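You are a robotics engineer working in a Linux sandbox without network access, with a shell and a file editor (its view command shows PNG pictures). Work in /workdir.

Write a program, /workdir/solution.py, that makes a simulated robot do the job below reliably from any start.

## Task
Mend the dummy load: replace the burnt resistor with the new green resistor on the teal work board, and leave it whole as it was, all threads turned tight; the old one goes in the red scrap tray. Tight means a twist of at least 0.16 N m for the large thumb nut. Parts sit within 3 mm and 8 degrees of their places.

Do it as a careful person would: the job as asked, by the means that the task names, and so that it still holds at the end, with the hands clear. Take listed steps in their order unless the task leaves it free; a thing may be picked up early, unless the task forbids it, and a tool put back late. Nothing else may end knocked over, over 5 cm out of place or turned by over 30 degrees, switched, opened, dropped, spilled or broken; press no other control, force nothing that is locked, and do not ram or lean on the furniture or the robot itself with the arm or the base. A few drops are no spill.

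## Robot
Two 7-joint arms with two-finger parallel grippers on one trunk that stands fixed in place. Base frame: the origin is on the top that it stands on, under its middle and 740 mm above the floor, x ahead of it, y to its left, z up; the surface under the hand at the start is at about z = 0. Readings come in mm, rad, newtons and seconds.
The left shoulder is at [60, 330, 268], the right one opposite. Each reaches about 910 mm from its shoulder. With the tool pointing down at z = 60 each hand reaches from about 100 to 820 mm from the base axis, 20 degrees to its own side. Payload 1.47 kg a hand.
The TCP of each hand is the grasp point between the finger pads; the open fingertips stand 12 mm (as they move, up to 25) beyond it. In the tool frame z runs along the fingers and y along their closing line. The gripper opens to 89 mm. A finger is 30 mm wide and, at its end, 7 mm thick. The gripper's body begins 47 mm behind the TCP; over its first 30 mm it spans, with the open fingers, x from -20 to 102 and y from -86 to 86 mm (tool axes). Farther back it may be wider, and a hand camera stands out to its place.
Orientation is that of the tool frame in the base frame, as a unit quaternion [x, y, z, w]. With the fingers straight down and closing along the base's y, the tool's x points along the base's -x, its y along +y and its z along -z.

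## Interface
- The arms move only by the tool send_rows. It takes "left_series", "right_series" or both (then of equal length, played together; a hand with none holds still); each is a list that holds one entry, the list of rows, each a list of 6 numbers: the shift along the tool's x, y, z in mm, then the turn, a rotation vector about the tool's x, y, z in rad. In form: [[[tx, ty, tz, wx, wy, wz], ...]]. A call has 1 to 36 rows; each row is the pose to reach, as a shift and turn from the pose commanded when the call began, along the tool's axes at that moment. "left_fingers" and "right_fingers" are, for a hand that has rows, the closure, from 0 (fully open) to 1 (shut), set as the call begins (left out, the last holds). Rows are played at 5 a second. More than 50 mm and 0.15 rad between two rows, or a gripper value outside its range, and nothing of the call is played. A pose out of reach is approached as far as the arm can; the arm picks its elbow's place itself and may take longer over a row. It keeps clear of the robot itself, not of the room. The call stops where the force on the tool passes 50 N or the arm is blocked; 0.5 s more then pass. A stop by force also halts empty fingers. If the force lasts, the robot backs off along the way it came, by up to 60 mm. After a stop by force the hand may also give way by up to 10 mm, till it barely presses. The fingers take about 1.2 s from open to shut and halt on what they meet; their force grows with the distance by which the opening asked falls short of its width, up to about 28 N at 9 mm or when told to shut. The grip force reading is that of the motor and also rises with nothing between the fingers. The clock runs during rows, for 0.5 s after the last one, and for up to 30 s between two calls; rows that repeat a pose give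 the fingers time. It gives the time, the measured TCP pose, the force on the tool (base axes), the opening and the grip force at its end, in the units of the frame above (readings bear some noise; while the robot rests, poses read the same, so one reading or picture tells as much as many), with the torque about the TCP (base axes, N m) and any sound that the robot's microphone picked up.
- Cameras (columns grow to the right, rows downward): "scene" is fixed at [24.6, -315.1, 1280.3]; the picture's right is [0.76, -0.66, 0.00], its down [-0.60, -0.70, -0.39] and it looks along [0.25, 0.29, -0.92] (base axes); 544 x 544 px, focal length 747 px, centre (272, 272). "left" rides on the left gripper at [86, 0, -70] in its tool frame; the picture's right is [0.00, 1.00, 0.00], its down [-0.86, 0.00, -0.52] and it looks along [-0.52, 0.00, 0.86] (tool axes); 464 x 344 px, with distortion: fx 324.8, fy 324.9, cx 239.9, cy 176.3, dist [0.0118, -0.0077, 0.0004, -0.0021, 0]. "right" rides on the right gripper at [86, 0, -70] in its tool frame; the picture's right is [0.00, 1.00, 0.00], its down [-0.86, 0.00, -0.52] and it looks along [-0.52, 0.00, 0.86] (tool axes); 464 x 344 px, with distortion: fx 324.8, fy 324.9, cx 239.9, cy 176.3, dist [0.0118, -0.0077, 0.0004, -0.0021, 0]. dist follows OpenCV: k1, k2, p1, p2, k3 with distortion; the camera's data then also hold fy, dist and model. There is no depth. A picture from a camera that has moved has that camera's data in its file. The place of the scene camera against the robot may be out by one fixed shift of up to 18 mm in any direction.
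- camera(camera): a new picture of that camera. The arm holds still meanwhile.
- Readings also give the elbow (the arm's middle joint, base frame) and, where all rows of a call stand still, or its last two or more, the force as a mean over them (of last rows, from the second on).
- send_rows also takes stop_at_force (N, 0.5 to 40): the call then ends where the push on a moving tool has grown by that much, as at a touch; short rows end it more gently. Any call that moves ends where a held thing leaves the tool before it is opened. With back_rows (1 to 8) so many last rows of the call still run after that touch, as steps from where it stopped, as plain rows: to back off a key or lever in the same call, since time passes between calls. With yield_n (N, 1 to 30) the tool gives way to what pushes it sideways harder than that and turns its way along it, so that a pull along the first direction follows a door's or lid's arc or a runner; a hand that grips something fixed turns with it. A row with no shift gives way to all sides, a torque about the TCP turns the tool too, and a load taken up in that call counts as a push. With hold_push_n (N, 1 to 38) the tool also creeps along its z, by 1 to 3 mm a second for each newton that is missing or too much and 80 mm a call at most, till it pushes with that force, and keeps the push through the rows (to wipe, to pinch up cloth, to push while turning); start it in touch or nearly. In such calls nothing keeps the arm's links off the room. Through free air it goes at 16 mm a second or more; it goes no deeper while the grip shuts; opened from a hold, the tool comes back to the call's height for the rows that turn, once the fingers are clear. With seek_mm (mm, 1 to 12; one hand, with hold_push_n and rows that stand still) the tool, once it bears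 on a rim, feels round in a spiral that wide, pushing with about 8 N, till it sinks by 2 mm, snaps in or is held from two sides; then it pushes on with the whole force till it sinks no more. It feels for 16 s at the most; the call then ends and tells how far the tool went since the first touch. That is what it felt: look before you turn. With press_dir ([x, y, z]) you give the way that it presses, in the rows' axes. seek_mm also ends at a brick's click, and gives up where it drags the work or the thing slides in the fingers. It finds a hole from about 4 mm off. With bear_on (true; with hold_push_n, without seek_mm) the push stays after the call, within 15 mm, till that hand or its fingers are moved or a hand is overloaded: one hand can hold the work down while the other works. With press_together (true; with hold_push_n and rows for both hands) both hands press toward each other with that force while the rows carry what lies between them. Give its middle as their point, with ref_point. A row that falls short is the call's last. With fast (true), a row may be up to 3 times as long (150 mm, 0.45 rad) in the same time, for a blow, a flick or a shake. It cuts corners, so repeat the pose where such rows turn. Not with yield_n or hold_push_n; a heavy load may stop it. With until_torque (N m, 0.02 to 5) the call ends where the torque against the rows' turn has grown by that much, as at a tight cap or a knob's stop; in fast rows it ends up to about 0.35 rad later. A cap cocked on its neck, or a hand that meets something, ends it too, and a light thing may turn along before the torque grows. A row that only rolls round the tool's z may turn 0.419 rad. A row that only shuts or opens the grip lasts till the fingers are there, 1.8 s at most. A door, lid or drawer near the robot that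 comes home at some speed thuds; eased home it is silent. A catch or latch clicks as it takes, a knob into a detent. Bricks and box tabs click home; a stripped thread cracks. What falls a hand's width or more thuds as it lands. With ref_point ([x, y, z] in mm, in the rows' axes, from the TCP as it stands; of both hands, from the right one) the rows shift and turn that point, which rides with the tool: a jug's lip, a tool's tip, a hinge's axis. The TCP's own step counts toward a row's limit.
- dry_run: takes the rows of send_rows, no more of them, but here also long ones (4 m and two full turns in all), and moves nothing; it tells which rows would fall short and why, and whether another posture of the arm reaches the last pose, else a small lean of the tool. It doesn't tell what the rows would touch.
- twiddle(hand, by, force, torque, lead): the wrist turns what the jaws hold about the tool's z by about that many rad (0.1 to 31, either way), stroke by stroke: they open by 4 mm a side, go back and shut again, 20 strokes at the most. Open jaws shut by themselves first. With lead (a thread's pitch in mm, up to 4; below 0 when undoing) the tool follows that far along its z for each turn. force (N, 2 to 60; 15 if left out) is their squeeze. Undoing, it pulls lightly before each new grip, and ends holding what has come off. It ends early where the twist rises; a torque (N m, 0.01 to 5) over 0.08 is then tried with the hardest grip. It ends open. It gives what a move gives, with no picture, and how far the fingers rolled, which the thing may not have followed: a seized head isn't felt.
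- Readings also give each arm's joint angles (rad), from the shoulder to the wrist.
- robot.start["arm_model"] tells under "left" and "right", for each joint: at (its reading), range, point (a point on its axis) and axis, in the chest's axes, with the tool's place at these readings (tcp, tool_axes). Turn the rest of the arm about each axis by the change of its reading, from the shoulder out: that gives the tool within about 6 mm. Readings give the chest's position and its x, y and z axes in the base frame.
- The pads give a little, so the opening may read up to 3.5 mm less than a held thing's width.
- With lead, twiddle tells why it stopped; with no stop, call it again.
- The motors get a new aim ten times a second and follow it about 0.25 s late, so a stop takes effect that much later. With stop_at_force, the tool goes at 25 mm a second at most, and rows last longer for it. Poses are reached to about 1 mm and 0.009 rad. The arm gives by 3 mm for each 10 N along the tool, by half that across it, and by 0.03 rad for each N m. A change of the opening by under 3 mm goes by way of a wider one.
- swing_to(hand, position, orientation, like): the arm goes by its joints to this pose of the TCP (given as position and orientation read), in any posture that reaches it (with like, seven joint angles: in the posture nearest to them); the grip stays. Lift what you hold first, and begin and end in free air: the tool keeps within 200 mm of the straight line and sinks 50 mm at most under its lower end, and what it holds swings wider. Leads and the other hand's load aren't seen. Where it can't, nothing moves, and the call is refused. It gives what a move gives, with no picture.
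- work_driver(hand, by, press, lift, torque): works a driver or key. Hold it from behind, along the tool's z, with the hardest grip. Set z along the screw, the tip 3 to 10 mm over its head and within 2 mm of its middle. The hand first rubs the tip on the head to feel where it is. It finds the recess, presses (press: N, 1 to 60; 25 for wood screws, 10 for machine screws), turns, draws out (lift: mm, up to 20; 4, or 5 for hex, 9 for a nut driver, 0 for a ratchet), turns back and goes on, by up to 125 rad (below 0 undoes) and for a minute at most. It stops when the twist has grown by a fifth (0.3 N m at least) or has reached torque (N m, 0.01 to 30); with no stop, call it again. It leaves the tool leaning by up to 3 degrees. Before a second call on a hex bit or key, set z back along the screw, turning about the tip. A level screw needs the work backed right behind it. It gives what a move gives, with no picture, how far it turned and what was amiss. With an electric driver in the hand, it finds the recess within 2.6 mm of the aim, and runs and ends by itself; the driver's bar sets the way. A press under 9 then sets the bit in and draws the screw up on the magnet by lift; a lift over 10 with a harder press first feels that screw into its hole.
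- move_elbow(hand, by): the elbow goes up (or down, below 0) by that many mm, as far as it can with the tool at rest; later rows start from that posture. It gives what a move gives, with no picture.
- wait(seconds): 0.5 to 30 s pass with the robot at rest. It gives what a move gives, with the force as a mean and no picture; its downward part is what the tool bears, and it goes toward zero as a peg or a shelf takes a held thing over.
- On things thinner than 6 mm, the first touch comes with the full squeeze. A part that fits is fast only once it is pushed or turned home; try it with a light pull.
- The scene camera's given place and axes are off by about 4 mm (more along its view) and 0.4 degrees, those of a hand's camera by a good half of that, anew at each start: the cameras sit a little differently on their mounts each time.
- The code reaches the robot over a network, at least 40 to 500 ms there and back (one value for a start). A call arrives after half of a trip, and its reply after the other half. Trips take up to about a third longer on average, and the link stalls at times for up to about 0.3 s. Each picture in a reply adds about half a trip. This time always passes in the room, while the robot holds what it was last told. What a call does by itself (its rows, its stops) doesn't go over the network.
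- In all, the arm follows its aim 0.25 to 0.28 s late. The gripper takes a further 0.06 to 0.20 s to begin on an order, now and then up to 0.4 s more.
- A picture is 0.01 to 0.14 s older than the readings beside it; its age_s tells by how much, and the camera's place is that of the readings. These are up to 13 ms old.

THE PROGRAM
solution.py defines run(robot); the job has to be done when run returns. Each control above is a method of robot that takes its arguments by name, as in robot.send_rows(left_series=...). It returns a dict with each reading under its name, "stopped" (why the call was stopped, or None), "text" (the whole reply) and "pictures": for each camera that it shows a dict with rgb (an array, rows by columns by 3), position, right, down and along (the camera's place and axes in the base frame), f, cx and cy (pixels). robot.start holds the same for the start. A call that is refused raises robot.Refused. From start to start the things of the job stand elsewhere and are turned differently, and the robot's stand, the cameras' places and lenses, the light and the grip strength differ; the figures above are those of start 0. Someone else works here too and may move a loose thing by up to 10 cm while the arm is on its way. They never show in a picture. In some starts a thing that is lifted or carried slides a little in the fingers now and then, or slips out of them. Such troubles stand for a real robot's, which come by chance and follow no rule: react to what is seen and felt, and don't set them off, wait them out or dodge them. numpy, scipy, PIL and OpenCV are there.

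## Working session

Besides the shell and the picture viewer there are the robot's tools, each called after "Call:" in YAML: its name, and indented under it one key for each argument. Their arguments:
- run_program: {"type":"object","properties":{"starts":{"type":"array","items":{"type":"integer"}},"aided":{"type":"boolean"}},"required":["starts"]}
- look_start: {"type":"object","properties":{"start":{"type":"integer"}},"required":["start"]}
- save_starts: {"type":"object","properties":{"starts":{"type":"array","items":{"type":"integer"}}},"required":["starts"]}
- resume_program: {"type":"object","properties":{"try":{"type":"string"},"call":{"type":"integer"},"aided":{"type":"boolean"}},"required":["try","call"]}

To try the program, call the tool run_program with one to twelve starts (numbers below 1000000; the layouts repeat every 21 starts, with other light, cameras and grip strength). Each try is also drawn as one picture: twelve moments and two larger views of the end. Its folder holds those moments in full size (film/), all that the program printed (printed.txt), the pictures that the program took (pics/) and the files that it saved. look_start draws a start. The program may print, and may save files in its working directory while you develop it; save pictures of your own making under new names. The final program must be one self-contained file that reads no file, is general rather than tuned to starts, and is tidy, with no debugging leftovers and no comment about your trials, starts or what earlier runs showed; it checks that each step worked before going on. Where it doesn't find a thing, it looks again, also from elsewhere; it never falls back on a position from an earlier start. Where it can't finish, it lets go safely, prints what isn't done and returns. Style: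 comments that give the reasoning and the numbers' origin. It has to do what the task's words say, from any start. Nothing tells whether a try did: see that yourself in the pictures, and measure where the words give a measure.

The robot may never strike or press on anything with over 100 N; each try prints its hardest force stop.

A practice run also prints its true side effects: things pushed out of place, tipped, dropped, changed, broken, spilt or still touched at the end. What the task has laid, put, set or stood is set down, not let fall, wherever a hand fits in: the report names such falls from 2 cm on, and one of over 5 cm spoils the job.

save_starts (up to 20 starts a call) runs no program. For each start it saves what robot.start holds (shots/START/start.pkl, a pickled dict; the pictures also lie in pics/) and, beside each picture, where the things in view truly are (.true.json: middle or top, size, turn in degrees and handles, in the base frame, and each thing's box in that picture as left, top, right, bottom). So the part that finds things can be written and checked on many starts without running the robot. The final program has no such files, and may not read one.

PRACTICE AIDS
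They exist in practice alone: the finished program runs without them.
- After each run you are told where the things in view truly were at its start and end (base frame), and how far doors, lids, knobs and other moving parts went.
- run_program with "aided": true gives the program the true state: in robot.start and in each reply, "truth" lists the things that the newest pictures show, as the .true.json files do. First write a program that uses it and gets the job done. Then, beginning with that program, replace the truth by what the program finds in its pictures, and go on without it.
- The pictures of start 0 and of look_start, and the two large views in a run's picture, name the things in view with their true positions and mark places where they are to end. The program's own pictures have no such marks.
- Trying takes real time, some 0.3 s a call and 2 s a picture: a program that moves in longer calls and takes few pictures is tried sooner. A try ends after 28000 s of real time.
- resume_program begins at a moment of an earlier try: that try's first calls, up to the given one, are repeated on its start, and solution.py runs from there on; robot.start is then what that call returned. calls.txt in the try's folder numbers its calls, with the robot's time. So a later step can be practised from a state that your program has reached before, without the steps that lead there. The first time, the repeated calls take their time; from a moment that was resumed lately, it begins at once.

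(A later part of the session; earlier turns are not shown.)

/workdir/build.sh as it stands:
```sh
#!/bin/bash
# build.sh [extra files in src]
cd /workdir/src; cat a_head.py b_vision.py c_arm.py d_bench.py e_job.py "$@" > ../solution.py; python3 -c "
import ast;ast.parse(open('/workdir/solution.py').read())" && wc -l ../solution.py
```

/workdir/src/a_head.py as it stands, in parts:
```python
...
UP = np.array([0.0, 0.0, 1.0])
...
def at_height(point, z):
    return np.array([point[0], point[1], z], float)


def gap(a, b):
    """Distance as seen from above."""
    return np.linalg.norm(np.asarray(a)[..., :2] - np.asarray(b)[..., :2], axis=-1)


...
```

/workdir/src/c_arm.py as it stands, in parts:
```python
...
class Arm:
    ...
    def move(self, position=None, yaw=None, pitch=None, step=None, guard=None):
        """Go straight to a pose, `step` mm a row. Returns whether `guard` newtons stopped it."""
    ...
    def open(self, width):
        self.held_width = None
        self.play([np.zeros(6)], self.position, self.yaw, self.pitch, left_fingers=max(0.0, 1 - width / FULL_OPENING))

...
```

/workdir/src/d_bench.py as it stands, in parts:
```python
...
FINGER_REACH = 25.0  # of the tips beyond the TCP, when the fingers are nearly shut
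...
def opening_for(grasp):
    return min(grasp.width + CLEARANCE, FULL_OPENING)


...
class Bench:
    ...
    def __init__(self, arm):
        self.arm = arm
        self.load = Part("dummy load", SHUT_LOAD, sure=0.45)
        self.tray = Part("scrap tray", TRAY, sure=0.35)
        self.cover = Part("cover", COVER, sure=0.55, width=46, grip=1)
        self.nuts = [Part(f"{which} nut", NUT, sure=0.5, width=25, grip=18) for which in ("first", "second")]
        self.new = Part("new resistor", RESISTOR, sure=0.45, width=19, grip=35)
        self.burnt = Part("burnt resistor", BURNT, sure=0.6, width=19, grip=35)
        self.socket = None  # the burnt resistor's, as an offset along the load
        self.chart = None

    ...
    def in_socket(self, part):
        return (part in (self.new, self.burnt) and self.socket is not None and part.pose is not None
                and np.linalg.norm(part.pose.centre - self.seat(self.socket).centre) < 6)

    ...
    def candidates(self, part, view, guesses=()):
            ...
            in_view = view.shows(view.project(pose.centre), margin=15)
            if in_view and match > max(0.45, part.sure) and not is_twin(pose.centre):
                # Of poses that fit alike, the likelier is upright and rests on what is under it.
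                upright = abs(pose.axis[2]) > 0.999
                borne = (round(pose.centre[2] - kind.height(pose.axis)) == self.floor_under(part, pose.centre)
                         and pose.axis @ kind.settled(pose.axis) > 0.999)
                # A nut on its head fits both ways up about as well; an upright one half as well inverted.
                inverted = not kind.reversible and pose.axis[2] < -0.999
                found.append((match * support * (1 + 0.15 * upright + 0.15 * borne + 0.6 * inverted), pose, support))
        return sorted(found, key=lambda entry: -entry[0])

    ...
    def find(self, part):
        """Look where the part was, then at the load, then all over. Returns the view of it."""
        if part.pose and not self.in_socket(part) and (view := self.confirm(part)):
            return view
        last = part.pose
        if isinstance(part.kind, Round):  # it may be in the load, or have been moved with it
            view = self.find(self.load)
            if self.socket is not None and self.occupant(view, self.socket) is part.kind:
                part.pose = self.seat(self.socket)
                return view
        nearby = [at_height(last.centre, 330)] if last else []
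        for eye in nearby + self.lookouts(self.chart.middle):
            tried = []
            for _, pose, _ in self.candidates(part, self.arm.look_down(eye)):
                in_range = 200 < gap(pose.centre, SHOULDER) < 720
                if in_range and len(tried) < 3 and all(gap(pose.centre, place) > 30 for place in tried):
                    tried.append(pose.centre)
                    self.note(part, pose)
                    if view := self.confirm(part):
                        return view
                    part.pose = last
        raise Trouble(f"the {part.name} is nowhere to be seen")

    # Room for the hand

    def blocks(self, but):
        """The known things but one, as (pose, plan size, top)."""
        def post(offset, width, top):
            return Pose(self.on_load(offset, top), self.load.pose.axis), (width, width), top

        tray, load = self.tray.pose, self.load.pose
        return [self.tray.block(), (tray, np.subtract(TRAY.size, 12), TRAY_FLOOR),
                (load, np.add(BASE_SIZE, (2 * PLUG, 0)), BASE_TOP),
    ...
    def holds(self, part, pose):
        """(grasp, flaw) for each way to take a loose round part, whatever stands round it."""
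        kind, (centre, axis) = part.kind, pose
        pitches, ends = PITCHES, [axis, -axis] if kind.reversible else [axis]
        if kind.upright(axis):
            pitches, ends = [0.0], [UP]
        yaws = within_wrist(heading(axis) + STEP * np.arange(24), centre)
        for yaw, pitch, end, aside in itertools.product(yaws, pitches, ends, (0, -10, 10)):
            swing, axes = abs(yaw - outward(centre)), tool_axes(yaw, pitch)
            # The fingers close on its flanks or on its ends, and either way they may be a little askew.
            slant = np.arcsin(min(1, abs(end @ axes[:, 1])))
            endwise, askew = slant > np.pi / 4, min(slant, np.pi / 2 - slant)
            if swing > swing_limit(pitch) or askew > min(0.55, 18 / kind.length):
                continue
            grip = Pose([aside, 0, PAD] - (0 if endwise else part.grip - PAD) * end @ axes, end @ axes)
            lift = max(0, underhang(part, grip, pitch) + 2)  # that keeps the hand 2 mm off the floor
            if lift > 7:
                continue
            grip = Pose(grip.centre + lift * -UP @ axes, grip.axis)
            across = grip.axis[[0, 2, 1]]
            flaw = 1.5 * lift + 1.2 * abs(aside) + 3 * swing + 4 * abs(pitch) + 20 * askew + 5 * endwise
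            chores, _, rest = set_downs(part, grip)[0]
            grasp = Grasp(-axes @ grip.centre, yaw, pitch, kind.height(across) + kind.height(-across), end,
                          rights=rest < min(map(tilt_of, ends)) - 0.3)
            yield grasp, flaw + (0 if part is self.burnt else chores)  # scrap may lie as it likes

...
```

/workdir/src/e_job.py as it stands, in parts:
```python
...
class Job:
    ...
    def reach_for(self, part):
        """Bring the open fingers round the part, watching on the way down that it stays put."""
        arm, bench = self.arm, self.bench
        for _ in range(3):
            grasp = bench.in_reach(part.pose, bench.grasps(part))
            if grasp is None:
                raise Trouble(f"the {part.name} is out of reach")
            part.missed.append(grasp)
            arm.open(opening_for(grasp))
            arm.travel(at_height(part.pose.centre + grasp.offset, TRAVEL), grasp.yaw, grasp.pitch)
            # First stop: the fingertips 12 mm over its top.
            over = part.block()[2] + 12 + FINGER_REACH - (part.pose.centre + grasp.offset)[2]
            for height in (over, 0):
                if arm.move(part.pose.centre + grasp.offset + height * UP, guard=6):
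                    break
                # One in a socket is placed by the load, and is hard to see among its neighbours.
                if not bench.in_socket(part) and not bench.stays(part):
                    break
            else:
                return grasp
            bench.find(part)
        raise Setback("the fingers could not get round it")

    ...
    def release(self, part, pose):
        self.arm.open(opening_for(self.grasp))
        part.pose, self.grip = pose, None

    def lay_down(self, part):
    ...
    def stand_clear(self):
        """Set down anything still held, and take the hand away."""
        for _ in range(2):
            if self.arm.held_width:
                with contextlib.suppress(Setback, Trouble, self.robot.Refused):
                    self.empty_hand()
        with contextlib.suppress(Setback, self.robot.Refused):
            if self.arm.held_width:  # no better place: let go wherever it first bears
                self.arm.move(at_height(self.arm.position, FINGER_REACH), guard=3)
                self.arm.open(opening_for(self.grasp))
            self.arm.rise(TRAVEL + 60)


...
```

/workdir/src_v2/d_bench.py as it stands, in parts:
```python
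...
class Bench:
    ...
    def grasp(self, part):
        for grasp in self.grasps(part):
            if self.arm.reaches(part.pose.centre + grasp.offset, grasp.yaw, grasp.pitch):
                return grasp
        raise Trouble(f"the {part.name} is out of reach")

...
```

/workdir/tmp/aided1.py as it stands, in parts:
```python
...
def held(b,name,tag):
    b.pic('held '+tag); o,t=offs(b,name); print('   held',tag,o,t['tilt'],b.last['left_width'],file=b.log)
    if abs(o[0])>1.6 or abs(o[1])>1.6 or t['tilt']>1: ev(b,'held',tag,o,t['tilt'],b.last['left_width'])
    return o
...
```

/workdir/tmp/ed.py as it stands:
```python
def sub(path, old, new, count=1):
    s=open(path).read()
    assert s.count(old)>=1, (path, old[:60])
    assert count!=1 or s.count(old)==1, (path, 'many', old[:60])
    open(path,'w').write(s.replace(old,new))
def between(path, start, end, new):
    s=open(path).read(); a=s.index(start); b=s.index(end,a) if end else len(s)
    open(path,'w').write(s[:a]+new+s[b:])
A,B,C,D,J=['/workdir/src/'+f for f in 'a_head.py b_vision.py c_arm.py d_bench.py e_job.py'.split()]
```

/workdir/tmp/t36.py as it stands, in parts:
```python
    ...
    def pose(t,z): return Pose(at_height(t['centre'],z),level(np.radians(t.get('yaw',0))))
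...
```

```bash
cd /workdir/tmp && cat > e43.py <<'EOF'
from ed import *
sub(D,"0.15 * upright + 0.15 * borne","0.15 * upright + 0.3 * borne")
sub(D,'BURNT, sure=0.6,','BURNT, sure=0.55,')
sub(D,"in_range = 200 < gap","in_range = 140 < gap")
sub(D,"yield grasp, flaw + (0 if part is self.burnt else chores)  # scrap may lie as it likes",
 "yield grasp, flaw + chores * (endwise or part is not self.burnt)  # scrap need not stand")
sub(D,'''    # Room for the hand
''','''    def take_stock(self, part):
        """Look again at the loose things round the part: one may have been moved into the way."""
        for other in (self.tray, self.cover, self.new, *self.nuts):
            if other is not part and not self.in_socket(other) and gap(other.pose.centre, part.pose.centre) < 300:
                with contextlib.suppress(Trouble):
                    self.find(other)

    # Room for the hand
''')
sub(J,'''                if arm.move(part.pose.centre + grasp.offset + height * UP, guard=6):
                    break
''','''                if arm.move(part.pose.centre + grasp.offset + height * UP, guard=6):
                    bench.take_stock(part)
                    break
''')
sub(J,'''        self.arm.open(opening_for(self.grasp))
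        part.pose, self.grip = pose, None
''','''        self.arm.open(self.arm.held_width + 14)  # much wider, and the fingers could wedge in the tray
        part.pose, self.grip = pose, None
''')
sub(J,'''                self.arm.move(at_height(self.arm.position, FINGER_REACH), guard=3)
                self.arm.open(opening_for(self.grasp))
''','''                self.arm.move(at_height(self.arm.position, FINGER_REACH), guard=3)
                self.release(self.held, self.held.pose)
''')
EOF
python3 e43.py && cd .. && ./build.sh z_dev.py x_drop.py
```

```text
1714 ../solution.py
```

Call:
run_program:
  starts: [23,25,28,30,7,9,12,14]
  aided: true

```text
start 23: the program ran to its end; ended at 677 s after 386 calls; force stops 0; side effects: none; picture: runs/019_start23/film.png
truly, at the start (base frame, mm): green resistor middle [271.0, 153.0, 41.0], turned -107.0 degrees; vented cover middle [364.0, 136.0, 68.0], turned -90.0 degrees; large thumb nut middle [364.0, 179.0, 110.0], turned -90.0 degrees; large thumb nut middle [364.0, 93.0, 110.0], turned -90.0 degrees; red scrap tray top [397.0, -49.0, 13.0], turned 100.0 degrees; red scrap tray middle [397.0, -49.0, 22.0], turned -80.0 degrees; dummy load base middle [364.0, 128.0, 64.0], turned -90.0 degrees; teal work board middle [374.0, 136.0, 12.0], turned -90.0 degrees; dummy load leaflet middle [652.0, 113.0, 133.0], turned -90.0 degrees; green t-shirt middle [329.0, -318.0, 42.0], its own corners (two of the hem, then the upper outer ends) [[293.0, -197.0, 2.0], [195.0, -351.0, 11.0], [265.0, -376.0, 11.0], [343.0, -264.0, 1.0]], the middle of its top edge [277.0, -423.0, 8.0], 12% lying open; orange t-shirt middle [278.0, 598.0, 51.0], its own corners (two of the hem, then the upper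 outer ends) [[279.0, 684.0, 1.0], [250.0, 646.0, 2.0], [187.0, 520.0, 1.0], [207.0, 664.0, 1.0]], the middle of its top edge [241.0, 544.0, 77.0], 11% lying open
truly, at the end (base frame, mm): green resistor middle [364.0, 198.0, 65.0], turned -90.0 degrees; green resistor middle [364.0, 160.0, 65.0], turned -90.0 degrees; green resistor middle [271.0, 153.0, 41.0], turned -107.0 degrees; green resistor middle [364.0, 74.0, 65.0], turned -90.0 degrees; vented cover middle [367.0, 330.0, 44.0], turned 0.0 degrees; large thumb nut middle [271.0, -102.0, 16.0], turned -67.0 degrees; large thumb nut middle [438.0, 150.0, 16.0], turned -20.0 degrees; burnt resistor middle [395.0, -56.0, 23.0], turned -170.0 degrees; red scrap tray top [397.0, -49.0, 13.0], turned 99.0 degrees; dummy load base middle [364.0, 128.0, 64.0], turned -90.0 degrees; teal work board middle [374.0, 136.0, 12.0], turned -90.0 degrees; red scrap tray middle [397.0, -49.0, 22.0], turned -81.0 degrees; dummy load leaflet middle [652.0, 113.0, 133.0], turned -90.0 degrees
all done
wall 933 sim 677 pics 62

start 25: the program ran to its end; ended at 469 s after 238 calls; force stops 0; side effects: none; picture: runs/019_start25/film.png
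truly, at the start (base frame, mm): green resistor middle [263.0, 20.0, 41.0], turned 32.0 degrees; vented cover middle [364.0, 36.0, 68.0], turned -90.0 degrees; large thumb nut middle [364.0, 79.0, 110.0], turned -90.0 degrees; large thumb nut middle [364.0, -7.0, 110.0], turned -90.0 degrees; red scrap tray top [219.0, -124.0, 13.0], turned -1.0 degrees; dummy load base middle [364.0, 28.0, 64.0], turned -90.0 degrees; dummy load leaflet middle [655.0, 46.0, 133.0], turned -89.0 degrees; teal work board middle [374.0, 36.0, 12.0], turned -90.0 degrees; red scrap tray middle [219.0, -124.0, 22.0], turned 179.0 degrees; green t-shirt middle [329.0, -418.0, 42.0], its own corners (two of the hem, then the upper outer ends) [[293.0, -297.0, 2.0], [195.0, -451.0, 11.0], [265.0, -476.0, 11.0], [343.0, -364.0, 1.0]], the middle of its top edge [277.0, -523.0, 8.0], 12% lying open; folded blue t-shirt middle [582.0, 487.0, 29.0], turned -89.0 degrees; orange t-shirt middle [278.0, 498.0, 51.0], its own corners (two of the hem, then the upper outer ends) [[279.0, 584.0, 1.0], [250.0, 546.0, 2.0], [187.0, 420.0, 1.0], [207.0, 564.0, 1.0]], the middle of its top edge [241.0, 444.0, 77.0], 11% lying open; folded blue t-shirt middle [588.0, 494.0, 10.0], turned -91.0 degrees
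truly, at the end (base frame, mm): green resistor middle [364.0, 98.0, 65.0], turned -90.0 degrees; green resistor middle [364.0, 60.0, 65.0], turned -90.0 degrees; green resistor middle [263.0, 20.0, 41.0], turned 32.0 degrees; green resistor middle [364.0, -26.0, 65.0], turned -90.0 degrees; vented cover middle [374.0, 229.0, 44.0], turned 0.0 degrees; large thumb nut middle [397.0, -143.0, 16.0], turned 22.0 degrees; large thumb nut middle [457.0, -81.0, 16.0], turned -3.0 degrees; burnt resistor middle [551.0, -18.0, 10.0], turned -179.0 degrees; red scrap tray top [219.0, -124.0, 13.0], turned -1.0 degrees; red scrap tray middle [219.0, -124.0, 22.0], turned 179.0 degrees; dummy load base middle [364.0, 28.0, 64.0], turned -90.0 degrees; green t-shirt middle [329.0, -418.0, 42.0], its own corners (two of the hem, then the upper outer ends) [[293.0, -297.0, 2.0], [195.0, -451.0, 11.0], [265.0, -476.0, 11.0], [343.0, -364.0, 1.0]], the middle of its top edge [277.0, -523.0, 8.0], 12% lying open; teal work board middle [374.0, 36.0, 12.0], turned -90.0 degrees
FAILED the burnt resistor is nowhere to be seen
wall 602 sim 469 pics 41

start 28: the program ran to its end; ended at 438 s after 247 calls; force stops 0; side effects: none; picture: runs/019_start28/film.png
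truly, at the start (base frame, mm): green resistor middle [447.0, -40.0, 41.0], turned -38.0 degrees; vented cover middle [364.0, -14.0, 68.0], turned -90.0 degrees; large thumb nut middle [364.0, 29.0, 110.0], turned -90.0 degrees; large thumb nut middle [364.0, -57.0, 110.0], turned -90.0 degrees; red scrap tray top [217.0, -215.0, 13.0], turned -120.0 degrees; red scrap tray middle [217.0, -215.0, 22.0], turned 60.0 degrees; dummy load base middle [364.0, -22.0, 64.0], turned -90.0 degrees; teal work board middle [374.0, -14.0, 12.0], turned -90.0 degrees; green t-shirt middle [329.0, -468.0, 42.0], its own corners (two of the hem, then the upper outer ends) [[293.0, -347.0, 2.0], [195.0, -501.0, 11.0], [265.0, -526.0, 11.0], [343.0, -414.0, 1.0]], the middle of its top edge [277.0, -573.0, 8.0], 12% lying open; dummy load leaflet middle [662.0, -4.0, 133.0], turned -91.0 degrees
truly, at the end (base frame, mm): green resistor middle [364.0, 48.0, 65.0], turned -90.0 degrees; green resistor middle [364.0, 10.0, 65.0], turned -90.0 degrees; green resistor middle [448.0, -41.0, 41.0], turned -38.0 degrees; green resistor middle [364.0, -76.0, 65.0], turned -90.0 degrees; vented cover middle [388.0, 193.0, 44.0], turned 0.0 degrees; large thumb nut middle [376.0, -167.0, 16.0], turned -6.0 degrees; large thumb nut middle [267.0, 109.0, 16.0], turned -177.0 degrees; burnt resistor middle [216.0, -211.0, 23.0], turned 152.0 degrees; red scrap tray top [217.0, -215.0, 13.0], turned -120.0 degrees; dummy load base middle [364.0, -22.0, 64.0], turned -90.0 degrees; teal work board middle [374.0, -14.0, 12.0], turned -90.0 degrees; dummy load leaflet middle [662.0, -4.0, 133.0], turned -91.0 degrees; red scrap tray middle [217.0, -215.0, 22.0], turned 60.0 degrees
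all done
wall 615 sim 438 pics 34

start 30: the program ran to its end; ended at 506 s after 278 calls; force stops 0; side effects: none; picture: runs/019_start30/film.png
truly, at the start (base frame, mm): green resistor middle [433.0, 95.0, 41.0], turned -176.0 degrees; vented cover middle [364.0, 36.0, 68.0], turned -90.0 degrees; large thumb nut middle [364.0, 79.0, 110.0], turned -90.0 degrees; large thumb nut middle [364.0, -7.0, 110.0], turned -90.0 degrees; red scrap tray top [229.0, -161.0, 13.0], turned 101.0 degrees; dummy load base middle [364.0, 28.0, 64.0], turned -90.0 degrees; red scrap tray middle [229.0, -161.0, 22.0], turned -79.0 degrees; teal work board middle [374.0, 36.0, 12.0], turned -90.0 degrees; green t-shirt middle [329.0, -418.0, 42.0], its own corners (two of the hem, then the upper outer ends) [[293.0, -297.0, 2.0], [195.0, -451.0, 11.0], [265.0, -476.0, 11.0], [343.0, -364.0, 1.0]], the middle of its top edge [277.0, -523.0, 8.0], 12% lying open; dummy load leaflet middle [666.0, 57.0, 133.0], turned -89.0 degrees; orange t-shirt middle [278.0, 498.0, 51.0], its own corners (two of the hem, then the upper outer ends) [[279.0, 584.0, 1.0], [250.0, 546.0, 2.0], [187.0, 420.0, 1.0], [207.0, 564.0, 1.0]], the middle of its top edge [241.0, 444.0, 77.0], 11% lying open
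truly, at the end (base frame, mm): green resistor middle [364.0, 98.0, 65.0], turned -90.0 degrees; green resistor middle [364.0, 60.0, 65.0], turned -90.0 degrees; green resistor middle [433.0, 95.0, 41.0], turned -176.0 degrees; green resistor middle [364.0, -26.0, 65.0], turned -90.0 degrees; vented cover middle [379.0, 232.0, 44.0], turned 0.0 degrees; large thumb nut middle [390.0, -141.0, 16.0], turned 32.0 degrees; large thumb nut middle [462.0, -81.0, 16.0], turned -1.0 degrees; burnt resistor middle [232.0, -152.0, 23.0], turned 13.0 degrees; red scrap tray top [229.0, -161.0, 13.0], turned 101.0 degrees; dummy load base middle [364.0, 28.0, 64.0], turned -90.0 degrees; teal work board middle [374.0, 36.0, 12.0], turned -90.0 degrees; dummy load leaflet middle [666.0, 57.0, 133.0], turned -89.0 degrees; red scrap tray middle [229.0, -161.0, 22.0], turned -79.0 degrees
all done
wall 652 sim 506 pics 41

start 7: the program ran to its end; ended at 432 s after 243 calls; force stops 0; side effects: load burnt on the floor; load burnt was dropped, not set down; picture: runs/019_start7/film.png
truly, at the start (base frame, mm): green resistor middle [447.0, -40.0, 41.0], turned -38.0 degrees; vented cover middle [364.0, -14.0, 68.0], turned -90.0 degrees; large thumb nut middle [364.0, 29.0, 110.0], turned -90.0 degrees; large thumb nut middle [364.0, -57.0, 110.0], turned -90.0 degrees; red scrap tray top [217.0, -215.0, 13.0], turned -120.0 degrees; red scrap tray middle [217.0, -215.0, 22.0], turned 60.0 degrees; dummy load base middle [364.0, -22.0, 64.0], turned -90.0 degrees; dummy load leaflet middle [662.0, -4.0, 133.0], turned -91.0 degrees; teal work board middle [374.0, -14.0, 12.0], turned -90.0 degrees; green t-shirt middle [329.0, -468.0, 42.0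], its own corners (two of the hem, then the upper outer ends) [[293.0, -347.0, 2.0], [195.0, -501.0, 11.0], [265.0, -526.0, 11.0], [343.0, -414.0, 1.0]], the middle of its top edge [277.0, -573.0, 8.0], 12% lying open
truly, at the end (base frame, mm): green resistor middle [364.0, 48.0, 65.0], turned -90.0 degrees; green resistor middle [364.0, 10.0, 65.0], turned -90.0 degrees; green resistor middle [447.0, -40.0, 41.0], turned -38.0 degrees; green resistor middle [364.0, -76.0, 65.0], turned -90.0 degrees; vented cover middle [383.0, 179.0, 44.0], turned 0.0 degrees; large thumb nut middle [382.0, -182.0, 16.0], turned -5.0 degrees; large thumb nut middle [441.0, 47.0, 16.0], turned 93.0 degrees; red scrap tray top [217.0, -215.0, 13.0], turned -120.0 degrees; red scrap tray middle [217.0, -215.0, 22.0], turned 60.0 degrees; dummy load base middle [364.0, -22.0, 64.0], turned -90.0 degrees; teal work board middle [374.0, -14.0, 12.0], turned -90.0 degrees; green t-shirt middle [329.0, -468.0, 42.0], its own corners (two of the hem, then the upper outer ends) [[293.0, -347.0, 2.0], [195.0, -501.0, 11.0], [265.0, -526.0, 11.0], [343.0, -414.0, 1.0]], the middle of its top edge [277.0, -573.0, 8.0], 12% lying open
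FAILED the burnt resistor is nowhere to be seen
wall 596 sim 432 pics 40

start 9: the program ran to its end; ended at 536 s after 294 calls; force stops 0; side effects: none; picture: runs/019_start9/film.png
truly, at the start (base frame, mm): green resistor middle [433.0, 95.0, 41.0], turned -176.0 degrees; vented cover middle [364.0, 36.0, 68.0], turned -90.0 degrees; large thumb nut middle [364.0, 79.0, 110.0], turned -90.0 degrees; large thumb nut middle [364.0, -7.0, 110.0], turned -90.0 degrees; red scrap tray top [229.0, -161.0, 13.0], turned 101.0 degrees; red scrap tray middle [229.0, -161.0, 22.0], turned -79.0 degrees; dummy load base middle [364.0, 28.0, 64.0], turned -90.0 degrees; teal work board middle [374.0, 36.0, 12.0], turned -90.0 degrees; green t-shirt middle [329.0, -418.0, 42.0], its own corners (two of the hem, then the upper outer ends) [[293.0, -297.0, 2.0], [195.0, -451.0, 11.0], [265.0, -476.0, 11.0], [343.0, -364.0, 1.0]], the middle of its top edge [277.0, -523.0, 8.0], 12% lying open; dummy load leaflet middle [666.0, 57.0, 133.0], turned -89.0 degrees
truly, at the end (base frame, mm): green resistor middle [364.0, 98.0, 65.0], turned -90.0 degrees; green resistor middle [364.0, 60.0, 65.0], turned -90.0 degrees; green resistor middle [433.0, 95.0, 41.0], turned -176.0 degrees; green resistor middle [364.0, -26.0, 65.0], turned -90.0 degrees; vented cover middle [370.0, 230.0, 44.0], turned 0.0 degrees; large thumb nut middle [393.0, -141.0, 16.0], turned 23.0 degrees; large thumb nut middle [455.0, -82.0, 16.0], turned -2.0 degrees; burnt resistor middle [229.0, -162.0, 23.0], turned 11.0 degrees; red scrap tray top [229.0, -161.0, 13.0], turned 101.0 degrees; dummy load base middle [364.0, 28.0, 64.0], turned -90.0 degrees; teal work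 board middle [374.0, 36.0, 12.0], turned -90.0 degrees; dummy load leaflet middle [666.0, 57.0, 133.0], turned -89.0 degrees; red scrap tray middle [229.0, -161.0, 22.0], turned -79.0 degrees
all done
wall 730 sim 536 pics 42

start 12: the program ran to its end; ended at 416 s after 246 calls; force stops 0; side effects: none; picture: runs/019_start12/film.png
truly, at the start (base frame, mm): green resistor middle [445.0, 147.0, 41.0], turned 67.0 degrees; vented cover middle [364.0, 136.0, 68.0], turned -90.0 degrees; large thumb nut middle [364.0, 179.0, 110.0], turned -90.0 degrees; large thumb nut middle [364.0, 93.0, 110.0], turned -90.0 degrees; red scrap tray top [439.0, -69.0, 13.0], turned 90.0 degrees; red scrap tray middle [439.0, -69.0, 22.0], turned -90.0 degrees; dummy load base middle [364.0, 128.0, 64.0], turned -90.0 degrees; teal work board middle [374.0, 136.0, 12.0], turned -90.0 degrees; green t-shirt middle [328.0, -318.0, 42.0], its own corners (two of the hem, then the upper outer ends) [[292.0, -197.0, 2.0], [195.0, -351.0, 11.0], [265.0, -376.0, 11.0], [342.0, -265.0, 1.0]], the middle of its top edge [277.0, -423.0, 8.0], 12% lying open; orange t-shirt middle [278.0, 598.0, 51.0], its own corners (two of the hem, then the upper outer ends) [[279.0, 684.0, 1.0], [250.0, 646.0, 2.0], [187.0, 520.0, 1.0], [208.0, 664.0, 1.0]], the middle of its top edge [241.0, 544.0, 77.0], 11% lying open; dummy load leaflet middle [650.0, 157.0, 133.0], turned -89.0 degrees
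truly, at the end (base frame, mm): green resistor middle [364.0, 198.0, 65.0], turned -90.0 degrees; green resistor middle [364.0, 160.0, 65.0], turned -90.0 degrees; green resistor middle [445.0, 147.0, 41.0], turned 68.0 degrees; green resistor middle [364.0, 74.0, 65.0], turned -90.0 degrees; vented cover middle [362.0, 328.0, 44.0], turned 0.0 degrees; large thumb nut middle [349.0, -92.0, 16.0], turned 67.0 degrees; large thumb nut middle [266.0, -93.0, 16.0], turned 113.0 degrees; burnt resistor middle [439.0, -70.0, 45.0], turned -176.0 degrees; red scrap tray top [439.0, -69.0, 13.0], turned 90.0 degrees; dummy load base middle [364.0, 128.0, 64.0], turned -90.0 degrees; teal work board middle [374.0, 136.0, 12.0], turned -90.0 degrees; red scrap tray middle [439.0, -69.0, 22.0], turned -90.0 degrees; dummy load leaflet middle [650.0, 157.0, 133.0], turned -89.0 degrees
all done
wall 584 sim 416 pics 35

start 14: the program ran to its end; ended at 422 s after 251 calls; force stops 0; side effects: none; picture: runs/019_start14/film.png
truly, at the start (base frame, mm): green resistor middle [226.0, 44.0, 41.0], turned 103.0 degrees; vented cover middle [364.0, 136.0, 68.0], turned -90.0 degrees; large thumb nut middle [364.0, 179.0, 110.0], turned -90.0 degrees; large thumb nut middle [364.0, 93.0, 110.0], turned -90.0 degrees; red scrap tray top [354.0, -120.0, 13.0], turned -54.0 degrees; dummy load base middle [364.0, 128.0, 64.0], turned -90.0 degrees; red scrap tray middle [354.0, -120.0, 22.0], turned 126.0 degrees; teal work board middle [374.0, 136.0, 12.0], turned -90.0 degrees; green t-shirt middle [329.0, -318.0, 42.0], its own corners (two of the hem, then the upper outer ends) [[293.0, -197.0, 2.0], [195.0, -351.0, 11.0], [265.0, -376.0, 11.0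], [343.0, -264.0, 1.0]], the middle of its top edge [277.0, -423.0, 8.0], 12% lying open; dummy load leaflet middle [658.0, 106.0, 133.0], turned -89.0 degrees
truly, at the end (base frame, mm): green resistor middle [364.0, 198.0, 65.0], turned -90.0 degrees; green resistor middle [364.0, 160.0, 65.0], turned -90.0 degrees; green resistor middle [226.0, 44.0, 41.0], turned 103.0 degrees; green resistor middle [364.0, 74.0, 65.0], turned -90.0 degrees; vented cover middle [366.0, 328.0, 44.0], turned 0.0 degrees; large thumb nut middle [437.0, -33.0, 16.0], turned 67.0 degrees; large thumb nut middle [437.0, 149.0, 16.0], turned 68.0 degrees; burnt resistor middle [354.0, -120.0, 23.0], turned 36.0 degrees; red scrap tray top [354.0, -120.0, 13.0], turned -54.0 degrees; dummy load base middle [364.0, 128.0, 64.0], turned -90.0 degrees; teal work board middle [374.0, 136.0, 12.0], turned -90.0 degrees; dummy load leaflet middle [658.0, 106.0, 133.0], turned -89.0 degrees; red scrap tray middle [354.0, -120.0, 22.0], turned 126.0 degrees
all done
wall 624 sim 422 pics 35
```

```bash
cd /workdir && cp -r src src_v3 && ./build.sh z_dev.py
```

```text
1667 ../solution.py
```

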